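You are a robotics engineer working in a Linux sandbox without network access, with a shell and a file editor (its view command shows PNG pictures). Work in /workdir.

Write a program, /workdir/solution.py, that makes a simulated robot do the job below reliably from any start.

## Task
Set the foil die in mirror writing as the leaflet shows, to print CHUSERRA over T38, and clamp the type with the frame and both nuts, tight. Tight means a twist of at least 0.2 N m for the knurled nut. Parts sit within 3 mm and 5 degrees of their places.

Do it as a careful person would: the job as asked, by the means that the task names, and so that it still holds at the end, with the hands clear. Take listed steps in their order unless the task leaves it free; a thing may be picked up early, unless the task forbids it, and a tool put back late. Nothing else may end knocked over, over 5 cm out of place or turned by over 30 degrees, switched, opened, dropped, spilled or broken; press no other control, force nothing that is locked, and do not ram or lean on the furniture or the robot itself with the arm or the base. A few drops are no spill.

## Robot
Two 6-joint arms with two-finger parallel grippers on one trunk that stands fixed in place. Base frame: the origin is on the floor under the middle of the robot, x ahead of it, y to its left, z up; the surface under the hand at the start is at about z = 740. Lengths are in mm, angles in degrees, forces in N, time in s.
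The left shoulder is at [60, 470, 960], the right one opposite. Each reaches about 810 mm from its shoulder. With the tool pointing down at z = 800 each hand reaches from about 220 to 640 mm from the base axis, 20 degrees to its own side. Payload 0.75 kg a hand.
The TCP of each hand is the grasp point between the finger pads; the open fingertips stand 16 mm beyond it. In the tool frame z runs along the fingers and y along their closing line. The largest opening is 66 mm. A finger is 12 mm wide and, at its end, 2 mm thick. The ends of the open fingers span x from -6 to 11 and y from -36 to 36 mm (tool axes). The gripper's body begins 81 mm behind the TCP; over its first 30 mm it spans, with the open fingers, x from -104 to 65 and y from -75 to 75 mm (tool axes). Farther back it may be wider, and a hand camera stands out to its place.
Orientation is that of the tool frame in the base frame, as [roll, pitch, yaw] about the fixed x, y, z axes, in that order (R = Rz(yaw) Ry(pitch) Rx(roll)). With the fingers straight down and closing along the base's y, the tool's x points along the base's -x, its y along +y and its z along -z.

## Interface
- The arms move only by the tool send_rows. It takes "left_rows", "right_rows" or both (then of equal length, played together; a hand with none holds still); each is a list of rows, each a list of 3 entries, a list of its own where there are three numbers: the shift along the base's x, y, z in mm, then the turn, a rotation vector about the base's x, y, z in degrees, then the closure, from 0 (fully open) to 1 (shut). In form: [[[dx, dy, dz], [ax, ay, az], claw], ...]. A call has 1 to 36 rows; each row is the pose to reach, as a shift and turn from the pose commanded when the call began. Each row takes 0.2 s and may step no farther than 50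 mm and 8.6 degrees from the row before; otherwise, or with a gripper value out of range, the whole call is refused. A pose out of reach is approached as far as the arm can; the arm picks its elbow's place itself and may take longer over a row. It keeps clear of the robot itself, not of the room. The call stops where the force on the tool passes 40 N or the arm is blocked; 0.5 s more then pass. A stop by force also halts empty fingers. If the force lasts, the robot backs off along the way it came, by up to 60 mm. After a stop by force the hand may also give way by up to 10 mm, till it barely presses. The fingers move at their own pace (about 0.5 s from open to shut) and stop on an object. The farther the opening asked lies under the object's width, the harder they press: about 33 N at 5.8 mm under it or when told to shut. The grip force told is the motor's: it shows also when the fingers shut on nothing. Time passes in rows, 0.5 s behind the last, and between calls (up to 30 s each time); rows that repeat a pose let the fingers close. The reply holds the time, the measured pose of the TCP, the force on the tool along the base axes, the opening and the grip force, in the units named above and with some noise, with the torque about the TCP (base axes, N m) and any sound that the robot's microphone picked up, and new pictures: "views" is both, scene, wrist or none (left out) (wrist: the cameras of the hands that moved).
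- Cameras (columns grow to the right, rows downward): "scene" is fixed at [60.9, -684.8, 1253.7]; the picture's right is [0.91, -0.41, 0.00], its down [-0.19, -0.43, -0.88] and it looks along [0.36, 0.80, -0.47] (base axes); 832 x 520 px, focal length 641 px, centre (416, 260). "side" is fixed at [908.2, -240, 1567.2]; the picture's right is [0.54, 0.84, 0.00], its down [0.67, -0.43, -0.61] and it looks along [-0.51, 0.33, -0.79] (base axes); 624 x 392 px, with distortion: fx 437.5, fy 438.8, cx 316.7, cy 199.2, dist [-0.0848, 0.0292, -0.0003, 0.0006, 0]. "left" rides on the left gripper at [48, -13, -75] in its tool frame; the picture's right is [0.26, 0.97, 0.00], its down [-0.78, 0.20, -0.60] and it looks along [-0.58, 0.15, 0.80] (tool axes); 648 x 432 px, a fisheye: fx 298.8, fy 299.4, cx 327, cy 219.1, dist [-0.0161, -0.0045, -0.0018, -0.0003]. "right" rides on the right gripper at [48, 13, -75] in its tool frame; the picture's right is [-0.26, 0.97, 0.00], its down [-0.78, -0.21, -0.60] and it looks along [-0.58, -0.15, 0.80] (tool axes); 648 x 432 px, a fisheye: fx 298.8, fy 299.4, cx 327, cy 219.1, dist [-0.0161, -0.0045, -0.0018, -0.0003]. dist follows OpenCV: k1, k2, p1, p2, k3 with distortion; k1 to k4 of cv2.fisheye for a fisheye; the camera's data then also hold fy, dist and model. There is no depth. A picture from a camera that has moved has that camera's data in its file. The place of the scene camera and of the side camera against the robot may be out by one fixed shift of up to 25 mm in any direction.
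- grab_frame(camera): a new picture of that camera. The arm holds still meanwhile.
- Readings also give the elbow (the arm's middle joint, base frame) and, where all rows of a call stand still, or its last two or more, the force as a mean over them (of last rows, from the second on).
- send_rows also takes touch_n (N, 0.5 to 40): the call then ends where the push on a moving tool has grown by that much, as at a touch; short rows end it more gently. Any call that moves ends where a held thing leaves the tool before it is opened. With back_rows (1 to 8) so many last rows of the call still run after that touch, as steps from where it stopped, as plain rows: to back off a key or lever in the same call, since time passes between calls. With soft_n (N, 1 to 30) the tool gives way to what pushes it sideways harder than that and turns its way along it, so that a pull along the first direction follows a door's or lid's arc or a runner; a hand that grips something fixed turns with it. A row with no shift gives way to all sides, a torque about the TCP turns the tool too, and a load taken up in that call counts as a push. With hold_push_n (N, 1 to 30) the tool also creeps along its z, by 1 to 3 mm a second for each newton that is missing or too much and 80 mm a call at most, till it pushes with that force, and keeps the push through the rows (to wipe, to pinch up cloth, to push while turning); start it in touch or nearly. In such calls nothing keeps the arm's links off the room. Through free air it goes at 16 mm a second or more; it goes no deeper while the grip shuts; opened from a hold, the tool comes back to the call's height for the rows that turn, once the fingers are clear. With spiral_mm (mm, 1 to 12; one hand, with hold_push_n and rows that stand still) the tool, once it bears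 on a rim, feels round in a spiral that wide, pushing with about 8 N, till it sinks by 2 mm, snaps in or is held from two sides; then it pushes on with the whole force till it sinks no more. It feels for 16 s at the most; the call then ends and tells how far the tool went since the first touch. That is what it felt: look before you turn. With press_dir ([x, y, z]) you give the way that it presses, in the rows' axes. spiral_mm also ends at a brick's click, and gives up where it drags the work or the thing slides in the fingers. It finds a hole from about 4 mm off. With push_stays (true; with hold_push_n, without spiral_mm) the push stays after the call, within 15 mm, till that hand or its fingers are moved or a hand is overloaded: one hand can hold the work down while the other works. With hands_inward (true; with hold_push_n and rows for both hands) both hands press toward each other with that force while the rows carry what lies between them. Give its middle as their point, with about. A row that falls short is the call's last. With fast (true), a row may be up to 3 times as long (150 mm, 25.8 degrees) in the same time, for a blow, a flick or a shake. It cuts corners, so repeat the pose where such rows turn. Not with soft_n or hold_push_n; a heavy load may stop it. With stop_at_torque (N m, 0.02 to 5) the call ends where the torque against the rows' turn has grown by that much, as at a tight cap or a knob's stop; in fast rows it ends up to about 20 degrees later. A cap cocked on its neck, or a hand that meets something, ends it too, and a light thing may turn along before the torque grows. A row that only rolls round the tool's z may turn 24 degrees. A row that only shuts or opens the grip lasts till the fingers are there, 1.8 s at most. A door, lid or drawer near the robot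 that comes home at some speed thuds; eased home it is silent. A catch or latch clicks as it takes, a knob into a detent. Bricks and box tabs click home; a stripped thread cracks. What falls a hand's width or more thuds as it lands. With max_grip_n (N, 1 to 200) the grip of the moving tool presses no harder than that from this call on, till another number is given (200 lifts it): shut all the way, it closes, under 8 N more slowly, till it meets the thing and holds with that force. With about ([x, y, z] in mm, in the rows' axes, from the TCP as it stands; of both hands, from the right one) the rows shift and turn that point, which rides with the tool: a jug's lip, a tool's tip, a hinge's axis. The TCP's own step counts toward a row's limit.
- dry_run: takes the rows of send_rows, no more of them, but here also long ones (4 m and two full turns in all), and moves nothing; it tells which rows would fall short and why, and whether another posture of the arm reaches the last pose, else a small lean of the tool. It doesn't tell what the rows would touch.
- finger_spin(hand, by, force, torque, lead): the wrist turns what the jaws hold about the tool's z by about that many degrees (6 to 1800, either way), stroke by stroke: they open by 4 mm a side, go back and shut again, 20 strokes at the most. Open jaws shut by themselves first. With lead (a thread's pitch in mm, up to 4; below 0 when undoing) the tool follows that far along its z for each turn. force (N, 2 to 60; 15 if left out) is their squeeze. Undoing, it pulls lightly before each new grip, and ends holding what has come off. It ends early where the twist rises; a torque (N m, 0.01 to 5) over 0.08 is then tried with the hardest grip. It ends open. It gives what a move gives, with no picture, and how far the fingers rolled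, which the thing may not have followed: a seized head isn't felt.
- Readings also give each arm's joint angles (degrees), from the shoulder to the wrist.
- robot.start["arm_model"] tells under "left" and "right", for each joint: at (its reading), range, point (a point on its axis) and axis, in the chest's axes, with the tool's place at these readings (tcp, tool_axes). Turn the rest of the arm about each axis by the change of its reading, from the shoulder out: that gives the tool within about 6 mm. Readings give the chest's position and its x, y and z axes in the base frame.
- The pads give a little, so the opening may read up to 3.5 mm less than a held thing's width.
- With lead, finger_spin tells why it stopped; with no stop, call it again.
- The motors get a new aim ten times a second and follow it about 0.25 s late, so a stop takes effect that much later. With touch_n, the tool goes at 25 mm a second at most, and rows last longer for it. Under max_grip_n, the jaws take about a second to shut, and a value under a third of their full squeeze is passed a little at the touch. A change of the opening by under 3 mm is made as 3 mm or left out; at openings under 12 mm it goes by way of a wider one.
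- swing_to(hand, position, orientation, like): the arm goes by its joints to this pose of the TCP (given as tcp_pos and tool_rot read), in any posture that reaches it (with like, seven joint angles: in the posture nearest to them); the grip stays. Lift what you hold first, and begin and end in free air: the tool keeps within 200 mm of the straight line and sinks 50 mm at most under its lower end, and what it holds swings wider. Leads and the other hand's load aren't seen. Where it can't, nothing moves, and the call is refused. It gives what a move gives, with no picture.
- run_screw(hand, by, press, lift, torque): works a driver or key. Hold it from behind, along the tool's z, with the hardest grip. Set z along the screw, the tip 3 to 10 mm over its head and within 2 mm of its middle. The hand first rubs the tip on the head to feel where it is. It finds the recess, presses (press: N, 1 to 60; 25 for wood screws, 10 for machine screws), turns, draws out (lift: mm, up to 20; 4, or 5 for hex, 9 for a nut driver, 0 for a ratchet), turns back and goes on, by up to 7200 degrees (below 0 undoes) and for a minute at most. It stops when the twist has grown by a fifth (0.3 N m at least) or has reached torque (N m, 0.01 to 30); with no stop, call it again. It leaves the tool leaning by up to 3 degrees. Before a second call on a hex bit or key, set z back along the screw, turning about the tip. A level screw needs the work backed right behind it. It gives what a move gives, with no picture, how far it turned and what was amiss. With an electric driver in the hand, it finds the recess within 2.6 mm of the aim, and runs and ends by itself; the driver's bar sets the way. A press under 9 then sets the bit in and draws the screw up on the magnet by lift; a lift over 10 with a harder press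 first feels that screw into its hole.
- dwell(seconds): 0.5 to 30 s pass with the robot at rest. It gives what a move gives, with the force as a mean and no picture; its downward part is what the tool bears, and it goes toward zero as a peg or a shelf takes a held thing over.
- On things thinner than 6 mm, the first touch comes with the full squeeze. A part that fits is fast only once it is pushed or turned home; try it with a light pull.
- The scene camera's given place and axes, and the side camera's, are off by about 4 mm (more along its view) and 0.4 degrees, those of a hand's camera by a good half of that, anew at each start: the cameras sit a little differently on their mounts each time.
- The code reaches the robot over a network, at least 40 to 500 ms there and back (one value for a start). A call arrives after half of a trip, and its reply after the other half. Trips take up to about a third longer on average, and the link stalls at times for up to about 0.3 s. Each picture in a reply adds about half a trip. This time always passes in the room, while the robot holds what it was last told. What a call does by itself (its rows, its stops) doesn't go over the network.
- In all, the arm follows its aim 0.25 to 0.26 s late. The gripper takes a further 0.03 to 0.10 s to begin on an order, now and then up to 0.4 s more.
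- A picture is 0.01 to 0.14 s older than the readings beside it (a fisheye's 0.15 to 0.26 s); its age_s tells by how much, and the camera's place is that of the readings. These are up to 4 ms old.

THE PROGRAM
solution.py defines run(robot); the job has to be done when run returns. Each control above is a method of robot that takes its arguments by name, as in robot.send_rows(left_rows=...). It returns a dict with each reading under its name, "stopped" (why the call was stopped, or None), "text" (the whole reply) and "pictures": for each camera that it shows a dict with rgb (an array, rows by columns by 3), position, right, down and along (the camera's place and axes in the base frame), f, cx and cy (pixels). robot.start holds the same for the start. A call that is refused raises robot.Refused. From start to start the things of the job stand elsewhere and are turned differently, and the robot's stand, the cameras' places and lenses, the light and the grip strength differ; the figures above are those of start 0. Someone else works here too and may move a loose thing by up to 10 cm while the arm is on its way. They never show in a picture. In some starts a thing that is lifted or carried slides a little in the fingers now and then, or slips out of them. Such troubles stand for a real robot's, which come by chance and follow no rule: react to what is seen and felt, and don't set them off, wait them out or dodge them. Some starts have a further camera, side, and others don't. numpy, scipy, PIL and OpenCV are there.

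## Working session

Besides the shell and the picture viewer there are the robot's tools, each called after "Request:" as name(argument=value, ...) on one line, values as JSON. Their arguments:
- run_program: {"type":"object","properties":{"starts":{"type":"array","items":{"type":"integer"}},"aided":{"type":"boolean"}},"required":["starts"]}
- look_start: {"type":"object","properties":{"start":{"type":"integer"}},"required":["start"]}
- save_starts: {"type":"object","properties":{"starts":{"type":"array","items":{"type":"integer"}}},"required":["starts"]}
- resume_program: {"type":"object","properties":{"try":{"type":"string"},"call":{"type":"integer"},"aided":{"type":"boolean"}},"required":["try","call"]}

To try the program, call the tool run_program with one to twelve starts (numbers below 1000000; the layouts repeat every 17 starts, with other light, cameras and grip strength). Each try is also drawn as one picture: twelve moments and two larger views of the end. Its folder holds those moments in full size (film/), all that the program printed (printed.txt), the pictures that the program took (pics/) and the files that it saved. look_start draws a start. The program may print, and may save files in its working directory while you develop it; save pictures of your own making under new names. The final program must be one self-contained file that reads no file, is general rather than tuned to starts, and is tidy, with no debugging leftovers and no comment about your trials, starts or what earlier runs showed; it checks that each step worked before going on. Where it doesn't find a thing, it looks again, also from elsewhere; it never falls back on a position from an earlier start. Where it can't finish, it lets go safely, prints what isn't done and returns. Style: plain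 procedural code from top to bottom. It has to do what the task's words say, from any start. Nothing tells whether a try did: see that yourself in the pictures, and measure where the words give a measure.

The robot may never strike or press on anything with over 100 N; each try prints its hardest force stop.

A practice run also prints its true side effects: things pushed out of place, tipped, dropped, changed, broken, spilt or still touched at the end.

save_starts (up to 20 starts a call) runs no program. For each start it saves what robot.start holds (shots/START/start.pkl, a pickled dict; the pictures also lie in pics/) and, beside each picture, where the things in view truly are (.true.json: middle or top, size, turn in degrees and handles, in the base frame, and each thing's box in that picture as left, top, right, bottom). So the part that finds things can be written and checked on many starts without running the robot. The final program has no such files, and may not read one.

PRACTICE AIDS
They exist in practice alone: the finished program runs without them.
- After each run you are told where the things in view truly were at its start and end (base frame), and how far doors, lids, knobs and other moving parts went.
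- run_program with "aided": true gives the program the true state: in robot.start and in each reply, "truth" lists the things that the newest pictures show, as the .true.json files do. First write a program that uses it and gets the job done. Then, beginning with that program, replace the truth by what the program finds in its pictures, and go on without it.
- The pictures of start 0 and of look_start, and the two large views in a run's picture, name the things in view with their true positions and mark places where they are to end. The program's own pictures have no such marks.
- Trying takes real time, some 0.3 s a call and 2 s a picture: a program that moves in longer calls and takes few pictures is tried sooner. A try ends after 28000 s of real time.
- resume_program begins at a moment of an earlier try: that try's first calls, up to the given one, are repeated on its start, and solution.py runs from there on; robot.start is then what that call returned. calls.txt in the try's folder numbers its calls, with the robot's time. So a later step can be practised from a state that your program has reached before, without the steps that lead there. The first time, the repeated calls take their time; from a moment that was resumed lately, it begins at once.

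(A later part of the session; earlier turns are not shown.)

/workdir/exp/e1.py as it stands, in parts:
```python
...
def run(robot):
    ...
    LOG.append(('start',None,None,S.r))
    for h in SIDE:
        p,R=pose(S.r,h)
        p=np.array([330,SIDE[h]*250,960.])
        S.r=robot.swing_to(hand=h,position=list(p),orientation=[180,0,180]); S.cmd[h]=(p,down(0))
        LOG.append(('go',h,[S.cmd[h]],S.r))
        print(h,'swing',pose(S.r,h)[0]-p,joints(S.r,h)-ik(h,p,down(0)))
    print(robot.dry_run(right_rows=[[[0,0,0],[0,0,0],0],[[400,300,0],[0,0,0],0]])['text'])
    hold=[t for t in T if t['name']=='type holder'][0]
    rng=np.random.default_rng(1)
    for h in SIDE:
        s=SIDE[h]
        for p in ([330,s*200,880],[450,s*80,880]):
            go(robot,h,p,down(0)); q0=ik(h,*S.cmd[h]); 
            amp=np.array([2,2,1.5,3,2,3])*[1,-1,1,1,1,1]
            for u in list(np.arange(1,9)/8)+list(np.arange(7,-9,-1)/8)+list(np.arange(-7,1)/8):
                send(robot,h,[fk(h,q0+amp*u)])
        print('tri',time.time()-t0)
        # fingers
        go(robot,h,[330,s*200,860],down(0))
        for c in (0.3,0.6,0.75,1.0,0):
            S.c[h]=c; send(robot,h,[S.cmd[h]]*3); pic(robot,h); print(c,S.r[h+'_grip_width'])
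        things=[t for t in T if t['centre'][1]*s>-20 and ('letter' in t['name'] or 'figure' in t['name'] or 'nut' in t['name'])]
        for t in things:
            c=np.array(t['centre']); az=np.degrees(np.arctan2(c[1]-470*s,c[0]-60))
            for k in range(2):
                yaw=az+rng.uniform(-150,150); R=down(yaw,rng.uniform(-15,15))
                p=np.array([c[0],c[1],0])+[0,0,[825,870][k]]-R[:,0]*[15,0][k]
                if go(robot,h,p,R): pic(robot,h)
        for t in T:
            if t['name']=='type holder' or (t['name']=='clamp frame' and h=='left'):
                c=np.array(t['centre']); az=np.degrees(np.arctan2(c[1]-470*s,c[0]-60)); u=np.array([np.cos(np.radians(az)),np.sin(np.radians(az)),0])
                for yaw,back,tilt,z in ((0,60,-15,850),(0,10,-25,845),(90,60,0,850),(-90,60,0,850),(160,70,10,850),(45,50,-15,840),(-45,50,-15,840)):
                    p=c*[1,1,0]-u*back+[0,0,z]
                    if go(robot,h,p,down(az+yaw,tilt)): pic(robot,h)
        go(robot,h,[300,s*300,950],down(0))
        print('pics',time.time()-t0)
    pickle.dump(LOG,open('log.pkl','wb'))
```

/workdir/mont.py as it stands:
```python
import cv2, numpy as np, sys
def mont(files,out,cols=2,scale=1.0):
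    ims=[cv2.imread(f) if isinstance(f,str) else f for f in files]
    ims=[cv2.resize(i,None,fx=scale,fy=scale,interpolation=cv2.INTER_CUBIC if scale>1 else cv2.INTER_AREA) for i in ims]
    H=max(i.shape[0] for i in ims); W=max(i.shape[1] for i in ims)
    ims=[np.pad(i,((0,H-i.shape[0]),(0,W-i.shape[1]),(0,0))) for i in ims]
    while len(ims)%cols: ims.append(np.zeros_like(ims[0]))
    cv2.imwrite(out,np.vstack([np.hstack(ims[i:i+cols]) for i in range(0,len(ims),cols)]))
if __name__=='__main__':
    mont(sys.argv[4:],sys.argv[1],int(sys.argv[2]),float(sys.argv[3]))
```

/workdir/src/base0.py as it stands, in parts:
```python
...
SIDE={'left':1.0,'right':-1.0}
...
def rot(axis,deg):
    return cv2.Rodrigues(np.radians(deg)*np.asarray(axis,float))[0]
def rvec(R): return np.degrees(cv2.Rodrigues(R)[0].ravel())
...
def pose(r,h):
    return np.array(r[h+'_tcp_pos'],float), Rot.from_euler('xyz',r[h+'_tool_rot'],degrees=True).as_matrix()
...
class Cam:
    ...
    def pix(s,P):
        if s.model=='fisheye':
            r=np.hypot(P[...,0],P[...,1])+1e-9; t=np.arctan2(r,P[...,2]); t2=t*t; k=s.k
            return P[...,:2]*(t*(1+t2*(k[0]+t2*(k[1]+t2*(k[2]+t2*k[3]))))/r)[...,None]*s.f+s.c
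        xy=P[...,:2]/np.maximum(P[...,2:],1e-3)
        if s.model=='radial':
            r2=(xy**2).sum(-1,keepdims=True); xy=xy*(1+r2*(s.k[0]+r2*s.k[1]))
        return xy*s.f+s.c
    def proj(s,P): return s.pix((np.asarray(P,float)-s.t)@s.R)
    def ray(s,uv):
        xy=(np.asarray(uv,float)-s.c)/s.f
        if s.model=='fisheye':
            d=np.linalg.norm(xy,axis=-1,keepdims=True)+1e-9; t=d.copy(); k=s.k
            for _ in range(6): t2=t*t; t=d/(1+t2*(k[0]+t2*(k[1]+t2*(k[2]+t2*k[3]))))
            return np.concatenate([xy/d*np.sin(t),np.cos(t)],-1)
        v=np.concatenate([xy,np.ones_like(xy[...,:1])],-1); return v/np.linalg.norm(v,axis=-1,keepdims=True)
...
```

View /workdir/v/a.png

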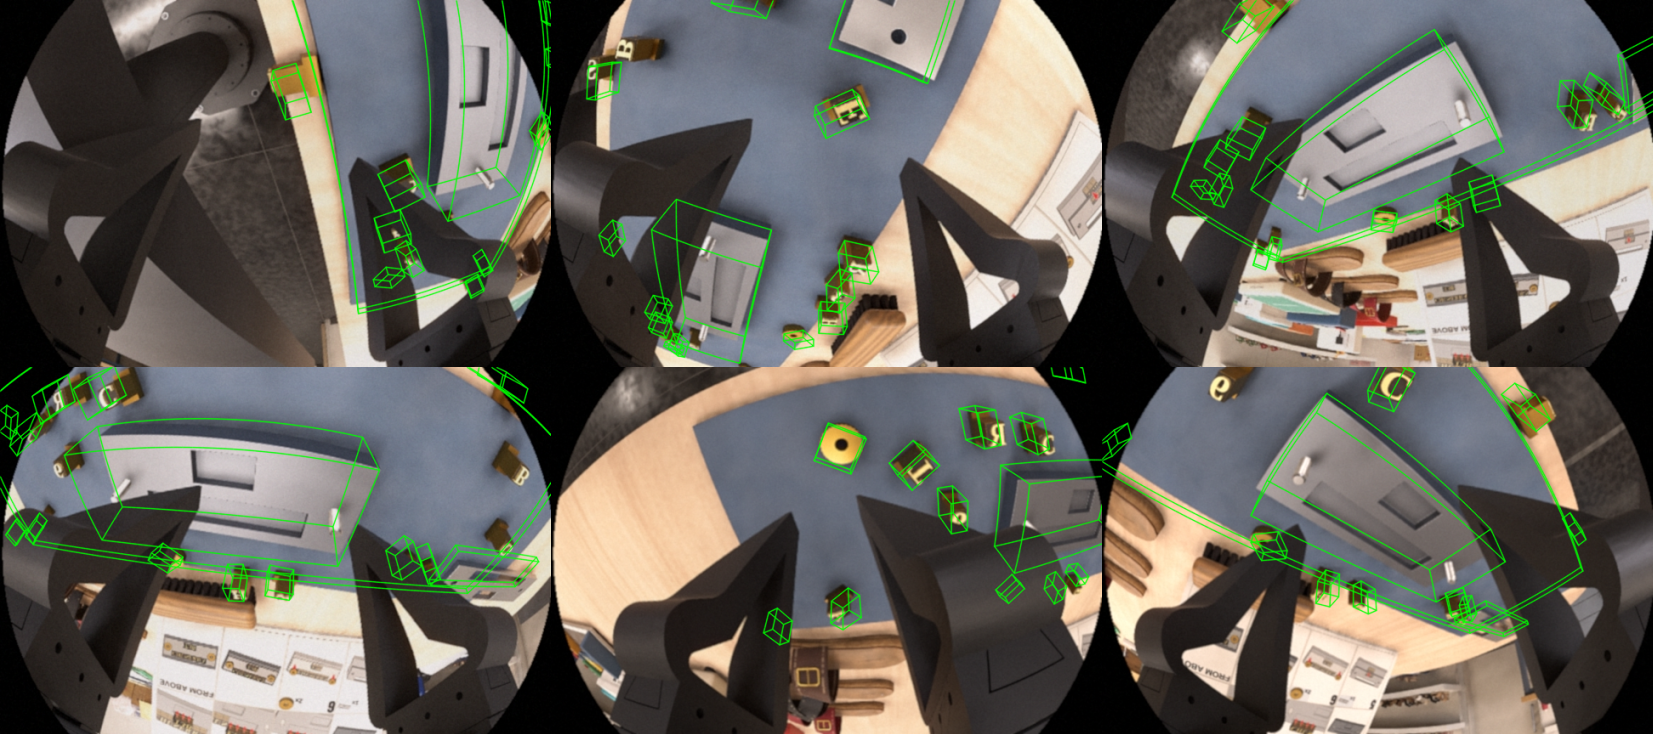

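```bash
cd /workdir; cat > t.py <<'E'
exec(open('src/base0.py').read())
import mont
L=pickle.load(open('runs/004_start13/log.pkl','rb'))
P=[e for e in L if e[0]=='pic']
def grid(im,sc):
    im=cv2.resize(im,None,fx=sc,fy=sc,interpolation=cv2.INTER_CUBIC)
    for x in range(0,648,50):
        for y in range(0,432,50):
            p=(int((x+.5)*sc),int((y+.5)*sc)); cv2.drawMarker(im,p,(0,0,255),cv2.MARKER_CROSS,7,1)
            if x%100==0 and y%100==0: cv2.putText(im,f'{x},{y}',(p[0]+3,p[1]-3),0,0.4,(0,0,255))
    return im
ims=[]
for i in (4,2):
    im=P[i][3]['pictures'][P[i][1]]['rgb'][...,::-1]
    if i==4: im=np.median([e[3]['pictures']['left']['rgb'][...,::-1] for e in P[4:30]],0)
    im=(255*np.clip(im/150,0,1)**0.8).astype(np.uint8)
    ims.append(grid(im,2.4)[250:])
mont.mont(ims,'v/a.png',1,1)
E
python3 t.py
```

```text
(no output)
```

View /workdir/v/a.png

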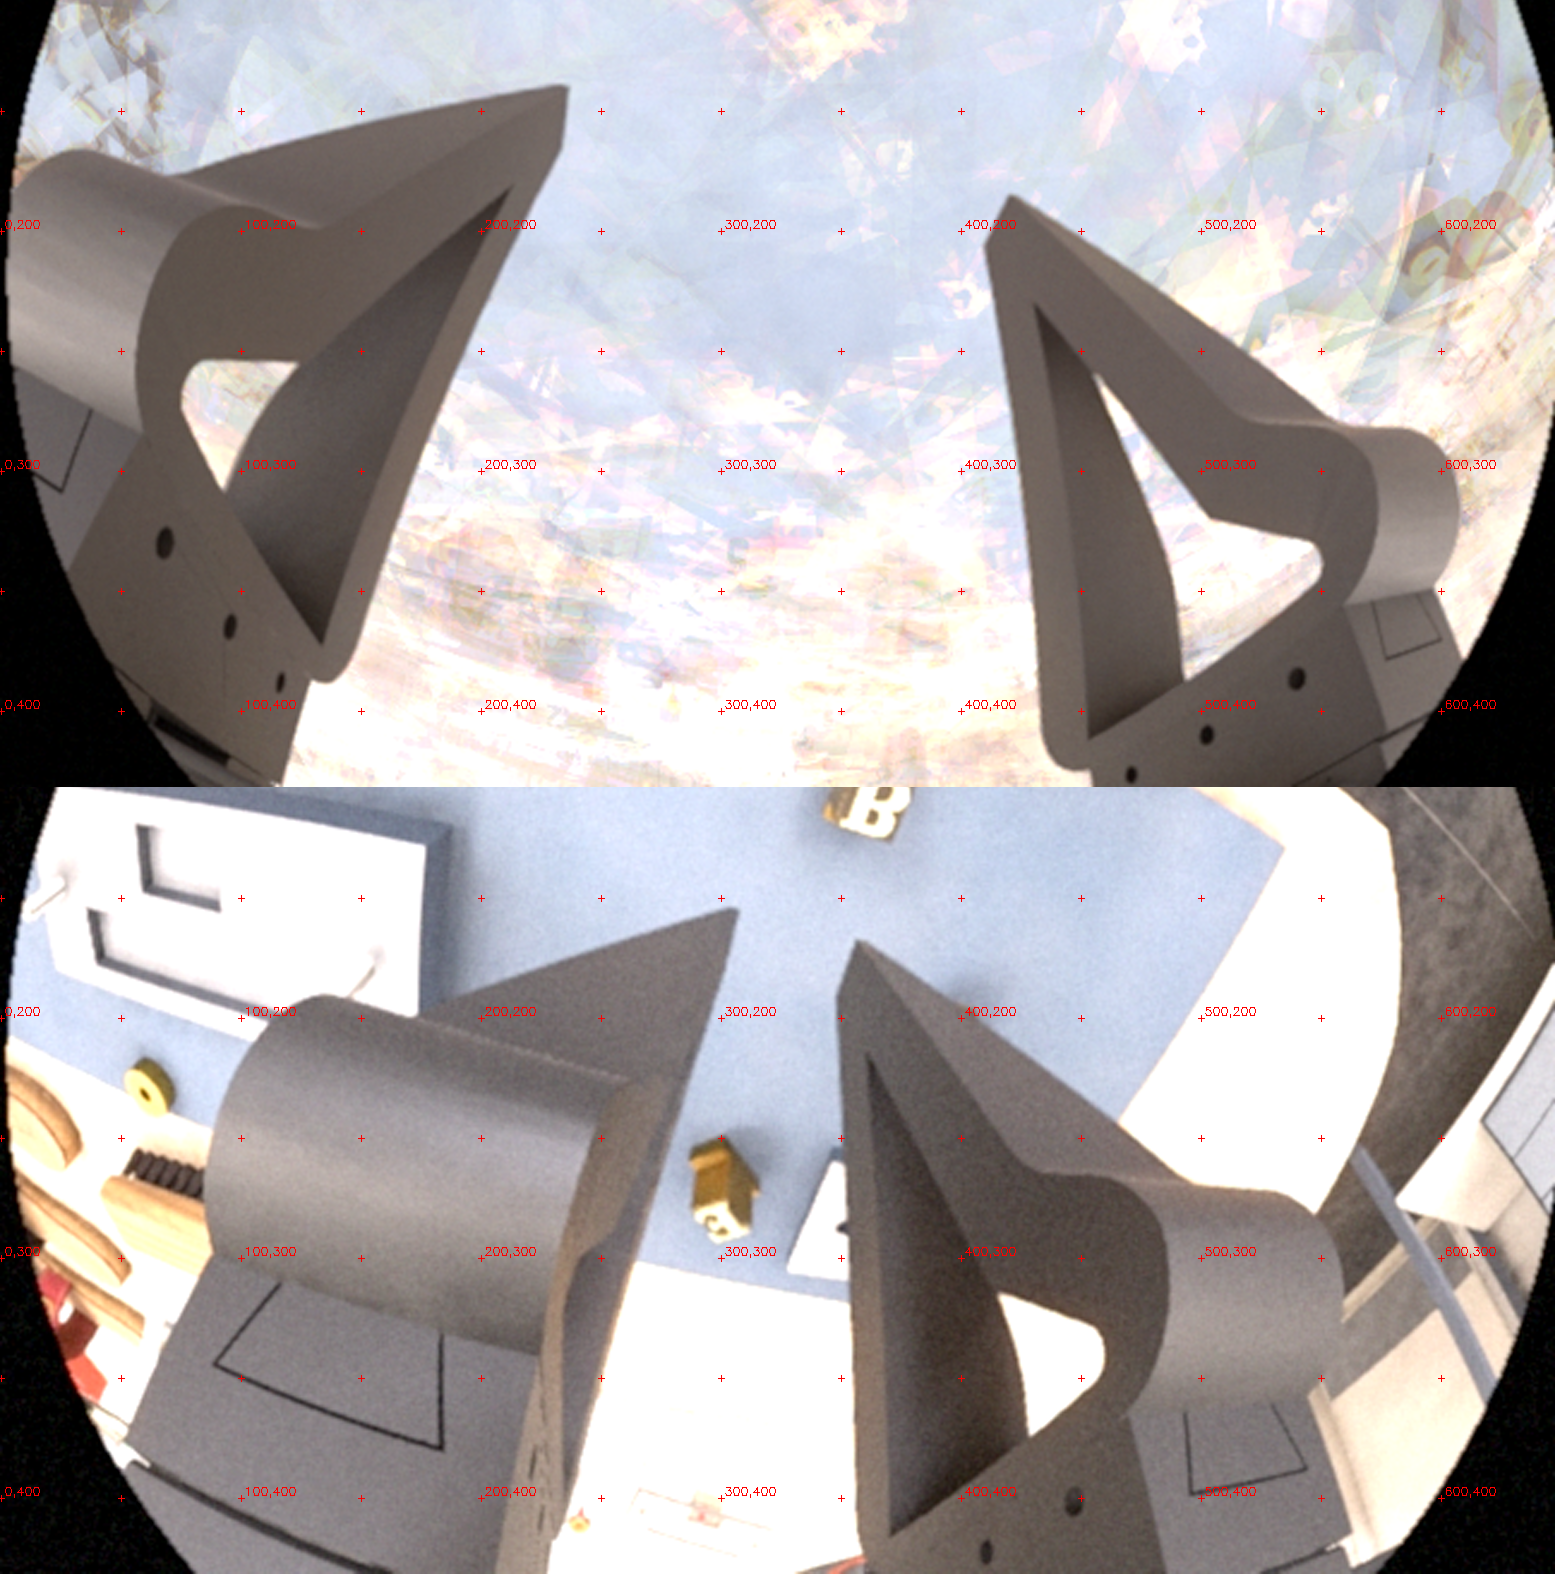

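```bash
cd /workdir; cat > t.py <<'E'
exec(open('src/base0.py').read())
from scipy.optimize import least_squares
L=pickle.load(open('runs/004_start13/log.pkl','rb'))
P=[e for e in L if e[0]=='pic']
cam=Cam(P[4][3]['pictures']['left']); p,R=pose(P[4][2],'left')
Rs=[];ts=[]
for h in SIDE:
    Rs=[];ts=[]
    for e in P:
        if e[1]==h:
            c=Cam(e[3]['pictures'][h]); p,R=pose(e[2],h); Rs.append(R.T@c.R); ts.append(R.T@(c.t-p))
    print(h,np.round(np.mean(Rs,0),4).tolist(),np.mean(ts,0),np.std(ts,0))
    if h=='left': cam.R=np.mean(Rs,0)
obs=[(0,-33,236.6,139.9),(1,-33,233.7,165.3),(2,-33,212.8,180.8),(3,-33,133.7,371.6),(4,-33,68.3,329.5),(5,-33,95.3,364.9),(6,-33,116.2,387.8),
(0,33,419.9,185.3),(1,33,409.9,206.2),(2,33,430.8,230.3),(3,33,452.8,412),(4,33,539.9,386.2),(5,33,502.4,409.9),(6,33,470.8,426.6),
(0,8.5,356.6,167.8),(1,8.5,348.3,191.2),(2,8.5,361.2,215.8),(3,8.5,370.3,415.3),(4,8.5,447,401.2),(5,8.5,410.8,422.4),(0,-8.5,307,154.9)]
R0=cam.R.copy()
def f(v):
    cam.t=np.array([48,v[0],-75]); cam.R=rot(v[2:5],1)@R0; Q=v[5:].reshape(-1,2)
    return np.r_[np.concatenate([cam.proj([Q[k,0],y+np.sign(y)*v[1],Q[k,1]])-[a,b] for k,y,a,b in obs]),v[2:5]]
s=least_squares(f,np.r_[-13,0,0,0,0,[0,0]*7]); print(s.x[:5],s.x[5:].reshape(-1,2),s.fun)
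f(s.x)
def back(u,v,y,off=250):
    d=cam.ray([(u)/2.4-.5,(v+off)/2.4-.5])@cam.R.T; return cam.t+d*(y-cam.t[1])/d[1]
for u,v in [(1009,196),(1100,290),(1232,412),(1260,423),(1320,425),(1365,455),(1380,510),(1370,560),(1343,603),(1385,730),(985,246),(1020,480),(1043,735),(1060,767),(1090,770)]: print((u,v),back(u,v,33+s.x[1]))
E
python3 t.py
```

```text
left [[0.2563, -0.7756, -0.5768], [0.9666, 0.2056, 0.153], [-0.0, -0.5968, 0.8024]] [ 47.7  -12.45 -74.69] [0.3  0.27 0.16]
right [[-0.2556, -0.7757, -0.577], [0.9668, -0.2051, -0.1525], [-0.0001, -0.5968, 0.8024]] [ 47.37  12.82 -75.2 ] [0.46 0.52 0.2 ]
[-13.88   3.87   0.46   0.    -1.5 ] [[  1.49  27.45]
 [ -9.22  27.18]
 [ -2.42   2.25]
 [-12.37 -57.13]
 [ 14.85 -63.5 ]
 [  4.13 -63.45]
 [ -7.44 -63.23]] [-1.34 -2.26 -2.28 -2.69 -0.75 -1.91  0.84 -1.16  3.64 -1.2   2.54 -1.31  2.86 -0.28 -3.43  0.67 -3.92  0.95 -2.41  1.99  3.33  0.31  5.2   1.2   4.97  0.69  1.99  1.11  3.92  1.5   3.32  1.17  1.99
 -0.12 -4.18  0.85 -2.01  1.26 -3.72  1.22 -9.1  -2.4   0.46  0.   -1.5 ]
(1009, 196) [ 3.36 36.87 24.92]
(1100, 290) [10.55 36.87 -9.55]
(1232, 412) [ 18.33  36.87 -37.56]
(1260, 423) [ 20.42  36.87 -40.92]
(1320, 425) [ 25.45  36.87 -45.93]
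(1365, 455) [ 27.59  36.87 -51.16]
(1380, 510) [ 26.49  36.87 -55.64]
(1370, 560) [ 23.88  36.87 -58.28]
(1343, 603) [ 20.22  36.87 -59.63]
(1385, 730) [ 19.98  36.87 -70.87]
(985, 246) [-6.68 36.87 24.34]
(1020, 480) [-15.34  36.87 -18.9 ]
(1043, 735) [-21.47  36.87 -53.04]
(1060, 767) [-19.26  36.87 -57.95]
(1090, 770) [-14.19  36.87 -60.01]
```

```bash
cd /workdir; python3 - <<'E'
s=open('t.py').read()
s=s[:s.index('def f(v)')]+'''
def f(v):
    cam.t=np.array([48,v[0],-75]); cam.R=rot(v[2:5],1)@R0; Q=v[5:].reshape(-1,3)
    return np.r_[np.concatenate([cam.proj([Q[k,0],y+np.sign(y)*Q[k,1],Q[k,2]])-[a,b] for k,y,a,b in obs]),v[2:5],v[1]]
s=least_squares(f,np.r_[-13,0,0,0,0,[0,0,0]*7]); print(s.x[:5],s.x[5:].reshape(-1,3),s.fun)
f(s.x); Q=s.x[5:].reshape(-1,3)
A=np.c_[Q[:,[0,2]],np.ones(7)]; co=np.linalg.lstsq(A,Q[:,1],rcond=None)[0]; print(co,A@co-Q[:,1])
def back(u,v,y,off=250):
    d=cam.ray([(u)/2.4-.5,(v+off)/2.4-.5])@cam.R.T; n=np.array([-co[0],1,-co[1]])
    return cam.t+d*(y+co[2]-n@cam.t)/(n@d)-[0,y,0]
for u,v in [(1009,196),(1100,290),(1232,412),(1260,423),(1320,425),(1365,455),(1380,510),(1370,560),(1343,603),(1385,730),(985,246),(1020,480),(1043,735),(1060,767),(1090,770)]: print((u,v),back(u,v,33))
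'''
open('t.py','w').write(s)
E
python3 t.py | tail -32
```

```text
left [[0.2563, -0.7756, -0.5768], [0.9666, 0.2056, 0.153], [-0.0, -0.5968, 0.8024]] [ 47.7  -12.45 -74.69] [0.3  0.27 0.16]
right [[-0.2556, -0.7757, -0.577], [0.9668, -0.2051, -0.1525], [-0.0001, -0.5968, 0.8024]] [ 47.37  12.82 -75.2 ] [0.46 0.52 0.2 ]
[-13.     0.     0.17   0.    -0.34] [[  6.01   0.33  16.88]
 [ -3.27   0.05  15.95]
 [ -0.12   2.14  -1.79]
 [-19.25   7.25 -55.26]
 [ 10.19   7.78 -62.02]
 [ -1.76   7.75 -62.04]
 [-13.48   7.51 -62.04]] [ 0.18  0.08  0.08 -0.11 -0.26  0.7  -0.34  0.23  0.23  0.14 -0.12 -0.28 -0.01  0.01 -0.05 -0.28 -0.07  0.26 -0.11  0.48 -0.06 -0.73 -0.    0.12  0.03  0.05 -0.   -0.02  0.43 -0.1   0.09 -0.11  0.16
 -1.21 -0.26  0.32  0.28 -0.17 -0.23  0.21 -0.01  0.41  0.17  0.   -0.34  0.  ]
[ 0.   -0.1   1.82] [-0.1   0.24 -0.15 -0.21  0.02  0.    0.2 ]
(1009, 196) [ 6.04  0.26 16.57]
(1100, 290) [ 10.56   2.96 -11.55]
(1232, 412) [ 16.64   5.42 -37.01]
(1260, 423) [ 18.61   5.74 -40.25]
(1320, 425) [ 23.59   6.23 -45.17]
(1365, 455) [ 25.6    6.73 -50.35]
(1380, 510) [ 24.23   7.16 -54.86]
(1370, 560) [ 21.32   7.4  -57.53]
(1343, 603) [ 17.33   7.52 -58.9 ]
(1385, 730) [ 16.38   8.65 -70.79]
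(985, 246) [-3.38  0.24 16.38]
(1020, 480) [-16.19   3.62 -19.3 ]
(1043, 735) [-27.12   6.7  -51.87]
(1060, 767) [-25.42   7.19 -56.94]
(1090, 770) [-20.12   7.41 -59.12]
```

```bash
cd /workdir
cat > src/vis0.py <<'E'
MOUNT={'left':np.array([[.2560,-.7757,-.5769],[.9667,.2054,.1528],[0,-.5968,.8024]])}
MOUNT['right']=MOUNT['left']*np.array([[-1,1,1],[1,-1,-1],[-1,1,1]])
for h in MOUNT:
    u,_,v=np.linalg.svd(MOUNT[h]); MOUNT[h]=u@v
EYE={'left':np.array([47.6,-12.7,-75.]),'right':np.array([47.6,12.7,-75.])}
def dense(P,n=8,closed=True):
    P=np.asarray(P,float); Q=np.roll(P,-1,0)
    if not closed: P,Q=P[:-1],Q[:-1]
    return (P[:,None]+(Q-P)[:,None]*(np.arange(n)/n)[:,None]).reshape(-1,P.shape[1])
FINGER=[[(6,0.2,16.4),(6,2.5,16.4),(-3.4,0.2,16.4),(-3.4,2.5,16.4),(17,5.5,-37),(17,26,-37),(-22,5.5,-37),(-22,26,-37)],
        [(17,5.5,-37),(17,26,-37),(23.6,6.2,-44),(23.6,28,-44),(26,6.8,-51),(26,30,-51),(22,7.4,-58),(22,30,-58),(-28,7,-56),(-28,28,-56),(-22,5.5,-37),(-22,26,-37)],
        [(17,7.5,-58),(17,31,-58),(17,9,-80),(17,31,-80),(-21,7.5,-58),(-21,31,-58),(-21,9,-80),(-21,31,-80)]]
def finger_mask(cam,h,w,eye,grow=4):
    m=np.zeros(cam.rgb.shape[:2],np.uint8)
    for s in (-1,1):
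        for part in FINGER:
            P=(np.array(part,float)+[0,w/2,0])*[1,s,1]
            P=(P-eye)@MOUNT[h]; Pn=P/np.linalg.norm(P,axis=1,keepdims=True); a=Pn.mean(0); a/=np.linalg.norm(a)
            e1=np.cross(a,Y); e1/=np.linalg.norm(e1); e2=np.cross(a,e1)
            g=np.c_[P@e1,P@e2]/(P@a)[:,None]
            idx=cv2.convexHull(g.astype(np.float32),returnPoints=False).ravel()
            cv2.fillPoly(m,[np.round(cam.pix(dense(P[idx]))).astype(np.int32)],1)
    yy,xx=np.indices(m.shape); m[np.hypot(xx-cam.c[0],yy-cam.c[1])>316]=1
    return cv2.dilate(m,cv2.getStructuringElement(cv2.MORPH_ELLIPSE,(2*grow+1,)*2))>0
def rect(x0,x1,y0,y1,z): 
    P=np.array([[x0,y0,z],[x1,y0,z],[x1,y1,z],[x0,y1,z]],float); return np.stack([P,np.roll(P,-1,0)],1)
def prism(x0,x1,y0,y1,z0,z1):
    a,b=rect(x0,x1,y0,y1,z0),rect(x0,x1,y0,y1,z1)
    return np.concatenate([a,b,np.stack([a[:,0],b[:,0]],1)])
def circle(x,y,z,r,n=16):
    a=np.arange(n)*2*np.pi/n; r=r/np.cos(np.pi/n)**.67; P=np.c_[x+r*np.cos(a),y+r*np.sin(a),np.full(n,z)]; return np.stack([P,np.roll(P,-1,0)],1)
def hidden(eye,P,boxes):
    d=P-eye; L=np.linalg.norm(d,axis=1); d=d/L[:,None]; d=np.where(np.abs(d)<1e-9,1e-9,d)
    a=(boxes[None,:,0]+.03-eye)/d[:,None]; b=(boxes[None,:,1]-.03-eye)/d[:,None]
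    t0=np.minimum(a,b).max(2); t1=np.maximum(a,b).min(2)
    return ((t0<t1)&(t1>0)&(t0<L[:,None]-.02)).any(1)
def search(img,uv,n,r,sig=None):
    k=np.arange(-r-1,r+1.01,.5); t=np.stack([-n[:,1],n[:,0]],1); prof=0
    for o in (-1.5,0,1.5):
        Q=(uv+o*t)[:,None]+n[:,None]*k[:,None]
        prof=prof+cv2.remap(img,Q[...,0].astype(np.float32),Q[...,1].astype(np.float32),cv2.INTER_LINEAR,borderMode=cv2.BORDER_REPLICATE)/3
    g=np.linalg.norm(prof[:,2:]-prof[:,:-2],axis=2); k=k[1:-1]
    pk=(g[:,1:-1]>=g[:,:-2])&(g[:,1:-1]>g[:,2:])
    sc=pk*np.minimum(g[:,1:-1],20+.1*g[:,1:-1])*np.exp(-.5*(k[1:-1]/(.7*r))**2)
    i=sc.argmax(1)+1; j=np.arange(len(i)); a,b,c=g[j,i-1],g[j,i],g[j,i+1]
    off=k[i]+.25*(a-c)/np.minimum(a-2*b+c,-1e-6)
    return np.where(sc.max(1)>0,off,0), np.where(sc.max(1)>0,b,0)
E
cat > dims.py <<'E'
exec(open('src/base0.py').read()); exec(open('src/vis0.py').read())
from scipy.optimize import least_squares
from scipy.spatial import cKDTree
import mont,sys
W={'c':14,'h':16,'u':15,'s':12,'e':13,'r':14,'a':15,'t':14,'three':12,'eight':13,'six':13,'b':14,'o':15}
D0=dict(hl=92.5,hw=40,hh=16,ax=57,a0=2,a1=27,bx=20,b0=-27,b1=-2,pd=6,sx=75,sr=4,fl=90,fw=30,fax=57,fa0=6,fa1=23,fbx=20,fb0=-23,fb1=-6,fsx=75,fr=4.5,sh=8,fh=6,gh=26.5,fd=12,dw=0)
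def model(name,D):
    if name=='type board': return prism(-320,320,-118,118,0,8),np.array([[[-320,-118,0],[320,118,8]]],float)
    if name=='type holder':
        l,w,h=D['hl'],D['hw'],D['hh']; z=h-D['pd']
        E=np.concatenate([prism(-l,l,-w,w,0,h),prism(-D['ax'],D['ax'],D['a0'],D['a1'],z,h),prism(-D['bx'],D['bx'],D['b0'],D['b1'],z,h),circle(D['sx'],0,40,D['sr'],8),circle(-D['sx'],0,40,D['sr'],8)])
        B=[[[-l,-w,0],[l,w,z]],[[-l,D['a1'],0],[l,w,h]],[[-l,-w,0],[l,D['b0'],h]],[[-l,D['b1'],0],[l,D['a0'],h]]]
        for s in (-1,1):
            B+=[np.sort([[s*D['ax'],-w,0],[s*l,w,h]],0),np.sort([[s*D['bx'],-w,0],[s*l,D['a0'],h]],0),[[s*D['sx']-3.5,-3.5,0],[s*D['sx']+3.5,3.5,39.9]]]
        return E,np.array(B,float)
    if name=='clamp frame':
        l,w,h=D['fl'],D['fw'],8
        E=np.concatenate([prism(-l,l,-w,w,0,h),prism(-D['fax'],D['fax'],D['fa0'],D['fa1'],0,h),prism(-D['fbx'],D['fbx'],D['fb0'],D['fb1'],0,h),circle(D['fsx'],0,8,D['fr'],8),circle(-D['fsx'],0,8,D['fr'],8)])
        B=[[[-l,D['fa1'],0],[l,w,h]],[[-l,-w,0],[l,D['fb0'],h]],[[-l,D['fb1'],0],[l,D['fa0'],h]]]
        for s in (-1,1): B+=[np.sort([[s*D['fax'],-w,0],[s*l,w,h]],0),np.sort([[s*D['fbx'],-w,0],[s*l,D['fa0'],h]],0)]
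        return E,np.array(B,float)
    if name=='knurled nut': return circle(0,0,10,13,12),np.array([[[-9,-9,0],[9,9,10]]],float)
    w=W[name.split()[1]]/2+D['dw']; s,f,g,d=D['sh'],D['fh'],D['gh'],D['fd']
    E=[prism(-w,w,-d,d,0,f)[[0,1,2,3,4,6,8,9,10,11]],prism(-w,w,-s,s,f,g)[[0,2,4,5,6,7,8,9,10,11]]]+[[[[a*w,b*s,f],[a*w,b*d,f]]] for a in(-1,1) for b in(-1,1)]
    return np.concatenate(E),np.array([[[-w,-d,0],[w,d,f]],[[-w,-s,0],[w,s,28]]],float)
def load(run):
    L=pickle.load(open(f'runs/{run}/log.pkl','rb')); O={}; V=[]
    for e in L:
        for t in e[3].get('truth',[]):
            if t['name'] not in('shoe brush','sample sandal') and ('type' in t['name'] or t['name'] in('clamp frame','knurled nut')): O.setdefault((t['name'],tuple(t['centre'])),t)
    for e in L:
        if e[0]=='pic' and e[1] in SIDE:
            c=Cam(e[3]['pictures'][e[1]]); c.h=e[1]; c.r=e[2]; c.w=e[2][e[1]+'_grip_width']; c.mask=finger_mask(c,c.h,c.w,EYE[c.h],12); c.R0=c.R.copy(); c.t0=c.t.copy()
            c.img=cv2.GaussianBlur(c.rgb.astype(np.float32),(0,0),.6); V.append(c)
    O=[dict(name=t['name'],v=np.array([t['centre'][0],t['centre'][1],t['yaw']]),v0=np.array([t['centre'][0],t['centre'][1],t['yaw']]),z=t['foot_top_z'][0]) for t in O.values() if t['tilt']==0]
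    return O,V
def measure(c,O,D,r,names=None):
    out=[]; M=[model(o['name'],D) for o in O]; allp=[]
    for k,o in enumerate(O):
        E=M[k][0]; R=rot(Z,o['v'][2]); t=np.r_[o['v'][:2],o['z']]
        if names and o['name'] not in names: continue
        if o['name']!='type board' and np.linalg.norm(t-c.t)>330: continue
        n=np.maximum(1,np.linalg.norm(E[:,1]-E[:,0],axis=1)//(5 if o['name']=='type board' else 2.5)).astype(int)
        ei=np.repeat(np.arange(len(E)),n); u=np.concatenate([(np.arange(m)+1)/(m+1) for m in n])
        P=(E[ei,0]+(E[ei,1]-E[ei,0])*u[:,None])@R.T+t; T=(E[ei,1]-E[ei,0])@R.T; T/=np.linalg.norm(T,axis=1,keepdims=True)
        uv=c.proj(P); ok=(uv>6).all(1)&(uv<[641,425]).all(1)&(np.linalg.norm(P-c.t,axis=1)<450)
        ok[ok]=~c.mask[uv[ok,1].astype(int),uv[ok,0].astype(int)]
        for j,o2 in enumerate(O):
            R2=rot(Z,o2['v'][2]); t2=np.r_[o2['v'][:2],o2['z']]
            if ok.any(): ok[ok]=~hidden((c.t-t2)@R2,(P[ok]-t2)@R2,M[j][1])
        if not ok.any(): continue
        d=c.proj(P[ok]+T[ok]*.1)-uv[ok]; d/=np.linalg.norm(d,axis=1,keepdims=True); nn=np.c_[-d[:,1],d[:,0]]; uv=uv[ok]; ei=ei[ok]; u=u[ok]
        dd=uv[:,None]-uv[None]; near=(np.abs((dd*nn[:,None]).sum(2))<3)&(np.abs((dd*d[:,None]).sum(2))<5)&(np.abs(d@d.T)>.9)&(ei[:,None]!=ei[None])
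        good=~near.any(1) if r<3 else np.ones(len(uv),bool)
        off,st=search(c.img,uv,nn,r); good&=st>4
        if good.any(): out.append((k,ei[good],u[good],(uv+nn*off[:,None])[good],nn[good],np.clip(st[good]/12,0,1)))
    return out
def points(O,D,m,M=None):
    k,ei,u=m[:3]; o=O[k]; E=(M[k] if M else model(o['name'],D)[0])
    return (E[ei,0]+(E[ei,1]-E[ei,0])*u[:,None])@rot(Z,o['v'][2]).T+np.r_[o['v'][:2],o['z']]
def fitcam(c,O,D,radii,names=None):
    for r in radii:
        ms=measure(c,O,D,r,names)
        if not ms: return 0,0
        P=np.concatenate([points(O,D,m) for m in ms]); q,n,w=[np.concatenate([m[i] for m in ms]) for i in(3,4,5)]
        R,t=c.R.copy(),c.t.copy()
        def f(x):
            c.R=rot(x[:3],1)@R; c.t=t+x[3:]
            return np.r_[((c.proj(P)-q)*n).sum(1)*w,rvec(c.R@c.R0.T)/3*r/4,(c.t-c.t0)/8*r/4]
        s=least_squares(f,np.zeros(6),loss='cauchy',f_scale=max(.4,r/5),max_nfev=8); f(s.x)
    return len(P),np.median(np.abs(s.fun))
def overlay(c,O,D,sc=2):
    im=cv2.resize(c.rgb[...,::-1],None,fx=sc,fy=sc,interpolation=cv2.INTER_CUBIC)
    for m in measure(c,O,D,3):
        for p in c.proj(points(O,D,m)): cv2.circle(im,tuple(np.round(((p+.5)*sc-.5)*8).astype(int)),6,(0,255,0),-1,cv2.LINE_AA,3)
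    cs,_=cv2.findContours(cv2.resize(c.mask.astype(np.uint8),None,fx=sc,fy=sc),cv2.RETR_LIST,cv2.CHAIN_APPROX_NONE); cv2.drawContours(im,cs,-1,(0,0,255))
    return im
def top(c,o,z,l,w,sc=6):
    xx,yy=np.meshgrid(np.arange(-l*sc,l*sc+1)/sc,-np.arange(-w*sc,w*sc+1)/sc)
    P=np.dstack([xx,yy,xx*0+z])@rot(Z,o['v'][2]).T+np.r_[o['v'][:2],o['z']]
    uv=c.proj(P).astype(np.float32); return cv2.remap(c.rgb[...,::-1],uv[...,0],uv[...,1],cv2.INTER_CUBIC)
E
cat > t.py <<'E'
exec(open('dims.py').read())
O,V=load('004_start13'); D=dict(D0)
O=[o for o in O if not(o['name']=='letter r type' and o['v'][1]>100)]
for i,c in enumerate(V):
    n,e=fitcam(c,O,D,[14,14,10,7,5,4,3,2]); print(i,n,round(e,2),rvec(c.R@c.R0.T),c.t-c.t0) if i%4==0 else 0
pickle.dump([(c.R,c.t) for c in V],open('cams13.pkl','wb'))
H=[o for o in O if o['name']=='type holder'][0]; F=[o for o in O if o['name']=='clamp frame'][0]
def g(im,l,w,sc=6):
    for x in range(-90,91,10):
        for y in range(-40,41,10): cv2.drawMarker(im,(int((x+l)*sc),int((w-y)*sc)),(0,0,255),cv2.MARKER_CROSS,5,1)
    return im
mont.mont([g(top(V[i],H,16,100,45,4),100,45,4) for i in (16,18,19,21)]+[g(top(V[i],F,8,100,45,4),100,45,4) for i in (24,23)],'v/a.png',2)
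E
time python3 t.py
```

```text
0 462 0.35 [-0.83 -1.52  2.54] [-7.55 -8.98 -1.47]
4 535 0.41 [-0.95 -1.47  2.47] [-7.54 -8.33 -1.6 ]
8 487 0.39 [-1.   -1.14  2.72] [ -6.17 -10.24  -0.86]
12 440 0.43 [-0.68 -0.86  2.26] [-4.15 -2.09 -2.87]
16 470 0.46 [-2.81 -1.66  1.97] [-10.4   -1.82  -5.35]
20 371 0.26 [-1.33  1.36  2.56] [ 3.54 -5.46  1.  ]
24 428 0.27 [-1.65 -1.2   2.3 ] [-3.98 -3.55  0.4 ]
28 385 0.28 [-1.99 -0.97  1.84] [-2.99 -5.58  2.31]
32 534 0.43 [-2.69 -1.62  2.88] [-1.59  4.26 -5.29]
36 642 0.31 [-1.59 -3.92  2.61] [-5.49  2.78 -8.61]
40 204 0.35 [-1.51 -3.5   3.02] [-6.74 -0.24 -5.38]
44 82 0.32 [-4.09 -4.33  1.67] [-14.21   6.41   0.79]
48 515 0.3 [-1.66 -4.01  2.51] [-5.88  3.6  -8.35]
52 350 0.27 [-1.14 -0.46  2.64] [ 2.49  6.68 -4.31]
real	0m14.926s
user	0m18.534s
sys	0m0.436s
```

View /workdir/v/a.png

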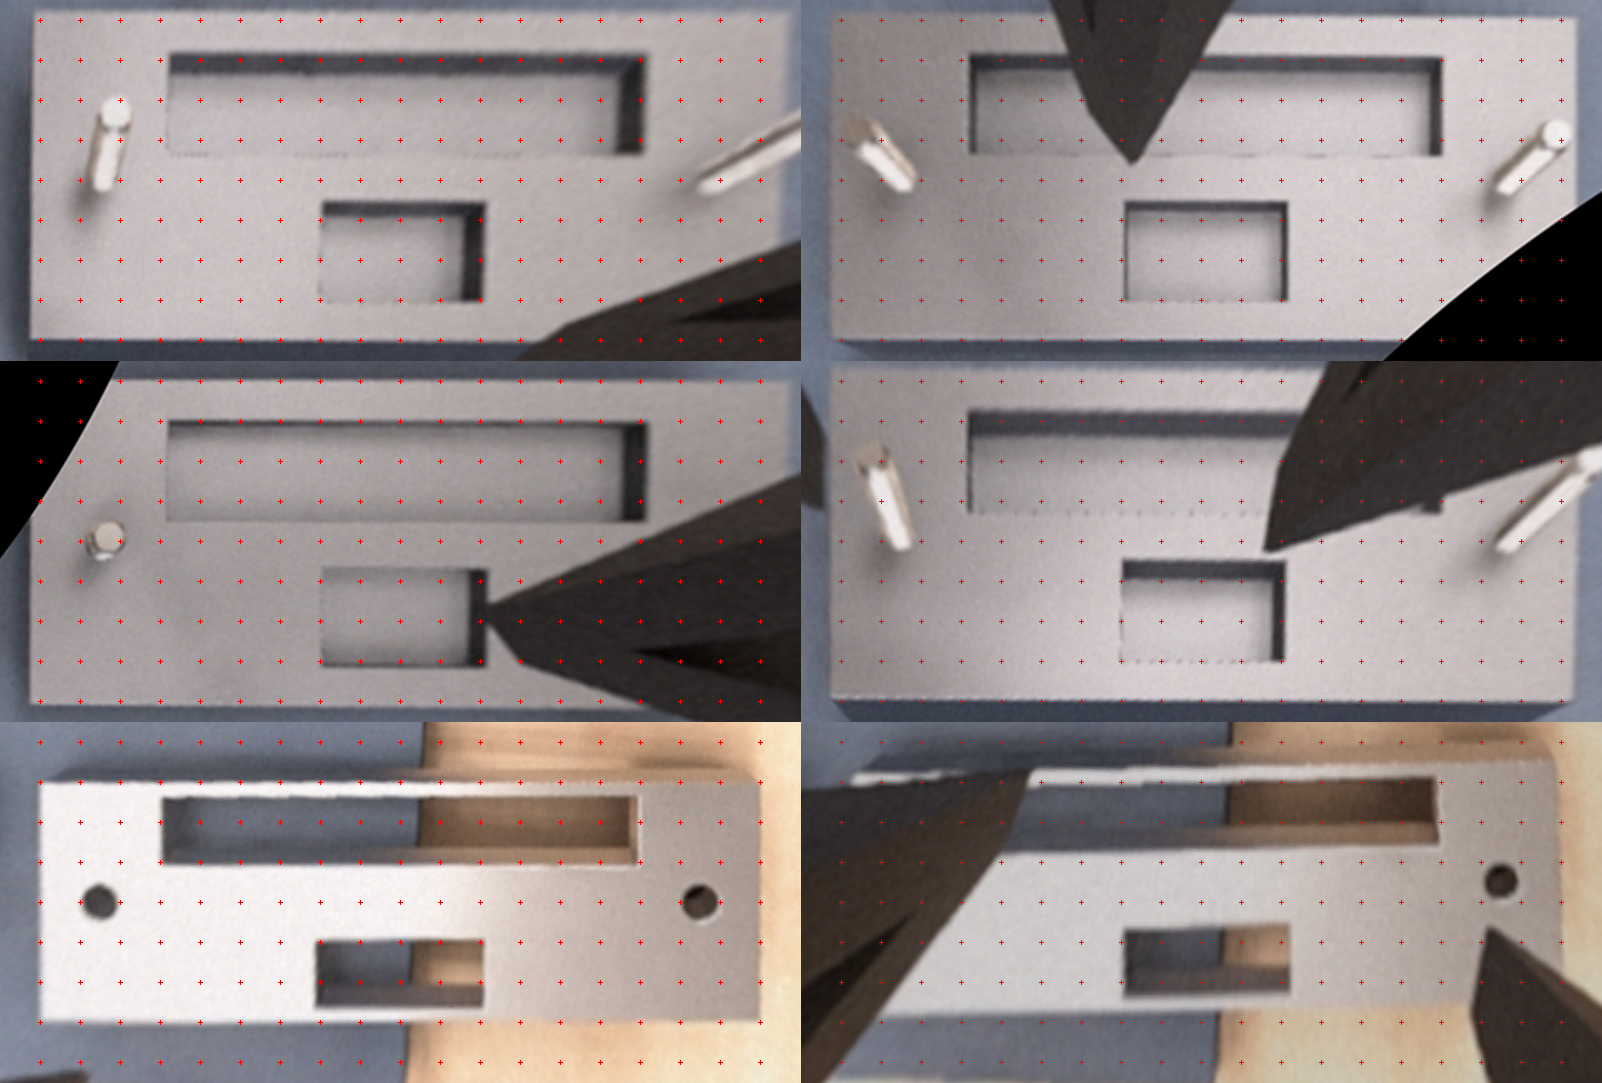

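```bash
cd /workdir; sed -i 's/^D0=.*/D0=dict(hl=92.5,hw=40,hh=16,ax=59,a0=5.7,a1=30.3,bx=20.5,b0=-30.3,b1=-5.7,pd=6,sx=75,sr=4,fl=90,fw=30,fax=59.5,fa0=9.5,fa1=26.5,fbx=21,fb0=-26.5,fb1=-9.5,fsx=75,fr=4.5,sh=8,fh=6,gh=26.5,fd=12,dw=0)/' dims.py; cat >> dims.py <<'E'
def ba(O,V,D,r,keys):
    ms=[measure(c,O,D,r) for c in V]; nk=len(keys); no=len(O)
    rows=[]; N=nk+3*no+6*len(V); H=np.zeros((N,N)); g=np.zeros(N); al=[]
    M0=[model(o['name'],D)[0] for o in O]; MK=[[model(o['name'],{**D,k:D[k]+.01})[0] for o in O] for k in keys]
    for ci,c in enumerate(V):
        for m in ms[ci]:
            k,_,_,q,n,w=m; P=points(O,D,m,M0); f=lambda P:((c.proj(P)-q)*n).sum(1); e=f(P)
            G=np.stack([(f(P+a*.01)-e)/.01 for a in np.eye(3)],1); o=O[k]
            J=np.c_[np.stack([((points(O,D,m,Mk)-P)*G).sum(1)/.01 for Mk in MK],1),G[:,:2],np.radians(np.cross(P-np.r_[o['v'][:2],0],G)[:,2]),-np.radians(np.cross(P-c.t,G)),-G]
            idx=np.r_[np.arange(nk),nk+3*k+np.arange(3),nk+3*no+6*ci+np.arange(6)]; ww=w**2/(1+(e/.5)**2)/.25
            H[np.ix_(idx,idx)]+=J.T@(J*ww[:,None]); g[idx]+=J.T@(ww*e); al.append(e)
        i=nk+3*no+6*ci+np.arange(6); p=np.array([1/9]*3+[1/64]*3); H[i,i]+=p; g[i]+=p*np.r_[rvec(c.R@c.R0.T),c.t-c.t0]
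    for k,o in enumerate(O):
        i=nk+3*k+np.arange(3); H[i,i]+=100; g[i]+=100*(o['v']-o['v0'])
    H[np.arange(nk),np.arange(nk)]+=10
    x=-np.linalg.solve(H,g)
    for i,k in enumerate(keys): D[k]+=x[i]
    for k,o in enumerate(O): o['v']=o['v']+x[nk+3*k:nk+3*k+3]
    for ci,c in enumerate(V): y=x[nk+3*no+6*ci:][:6]; c.R=rot(y[:3],1)@c.R; c.t=c.t+y[3:]
    return np.median(np.abs(np.concatenate(al)))
E
cat > t.py <<'E'
exec(open('dims.py').read())
O,V=load('004_start13'); D=dict(D0)
O=[o for o in O if not(o['name']=='letter r type' and o['v'][1]>100)]
for c in V: fitcam(c,O,D,[14,14,10,7,5,4,3,2])
V2=[c for c in V if fitcam(c,O,D,[2])[0]>150]
for it,r in enumerate([4,4,3,3,3,2,2,2,2,2,2,2]):
    print(ba(O,V2,D,r,list(D)),end=' ')
print({k:round(float(v),2) for k,v in D.items()})
for o in O: print(o['name'],o['v']-o['v0'],end='; ')
for c in V: fitcam(c,O,D,[6,4,3,2,2])
pickle.dump((O,D,[(c.R,c.t) for c in V]),open('cams13.pkl','wb'))
mont.mont([overlay(V[i],O,D,2.4)[:650] for i in (7,21)],'v/a.png',1)
E
time python3 t.py
```

```text
0.4631044715642867 0.3510847538709459 0.3089948669076181 0.3009715825319275 0.2980163246393209 0.2870539128780485 0.2657528072595591 0.26713213324546087 0.2524802982806941 0.2565843462944357 0.2439847588539304 0.2504639700055049 {'hl': 92.5, 'hw': 40.37, 'hh': 19.18, 'ax': 58.92, 'a0': 5.4, 'a1': 30.47, 'bx': 20.35, 'b0': -30.89, 'b1': -5.84, 'pd': 6.21, 'sx': 75.14, 'sr': 2.97, 'fl': 90.17, 'fw': 30.15, 'fax': 59.55, 'fa0': 9.33, 'fa1': 26.61, 'fbx': 21.11, 'fb0': -26.72, 'fb1': -9.44, 'fsx': 75.13, 'fr': 4.32, 'sh': 7.84, 'fh': 7.49, 'gh': 27.86, 'fd': 11.95, 'dw': -0.31}
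type holder [ 0.14 -0.4  -0.31]; letter c type [-0.61 -0.22  0.03]; letter h type [0.13 0.16 0.05]; letter s type [-0.49  0.37 -0.01]; letter e type [ 0.37  0.53 -0.05]; letter r type [ 0.07 -0.34  0.02]; letter a type [ 0.12 -0.25 -0.02]; letter t type [-0.12 -0.36  0.06]; figure three type [ 0.72  0.21 -0.03]; figure eight type [ 0.28 -0.38 -0.02]; clamp frame [-0.06  0.83 -0.16]; knurled nut [-0.23 -0.04 -0.  ]; knurled nut [-0.3  -0.12 -0.  ]; letter o type [ 0.25  0.08 -0.06]; letter b type [-0.26  0.44 -0.09]; type board [-0.09  0.03 -0.33]; figure six type [ 0.1  -0.51 -0.07]; 
real	0m43.441s
user	1m0.581s
sys	0m0.407s
```

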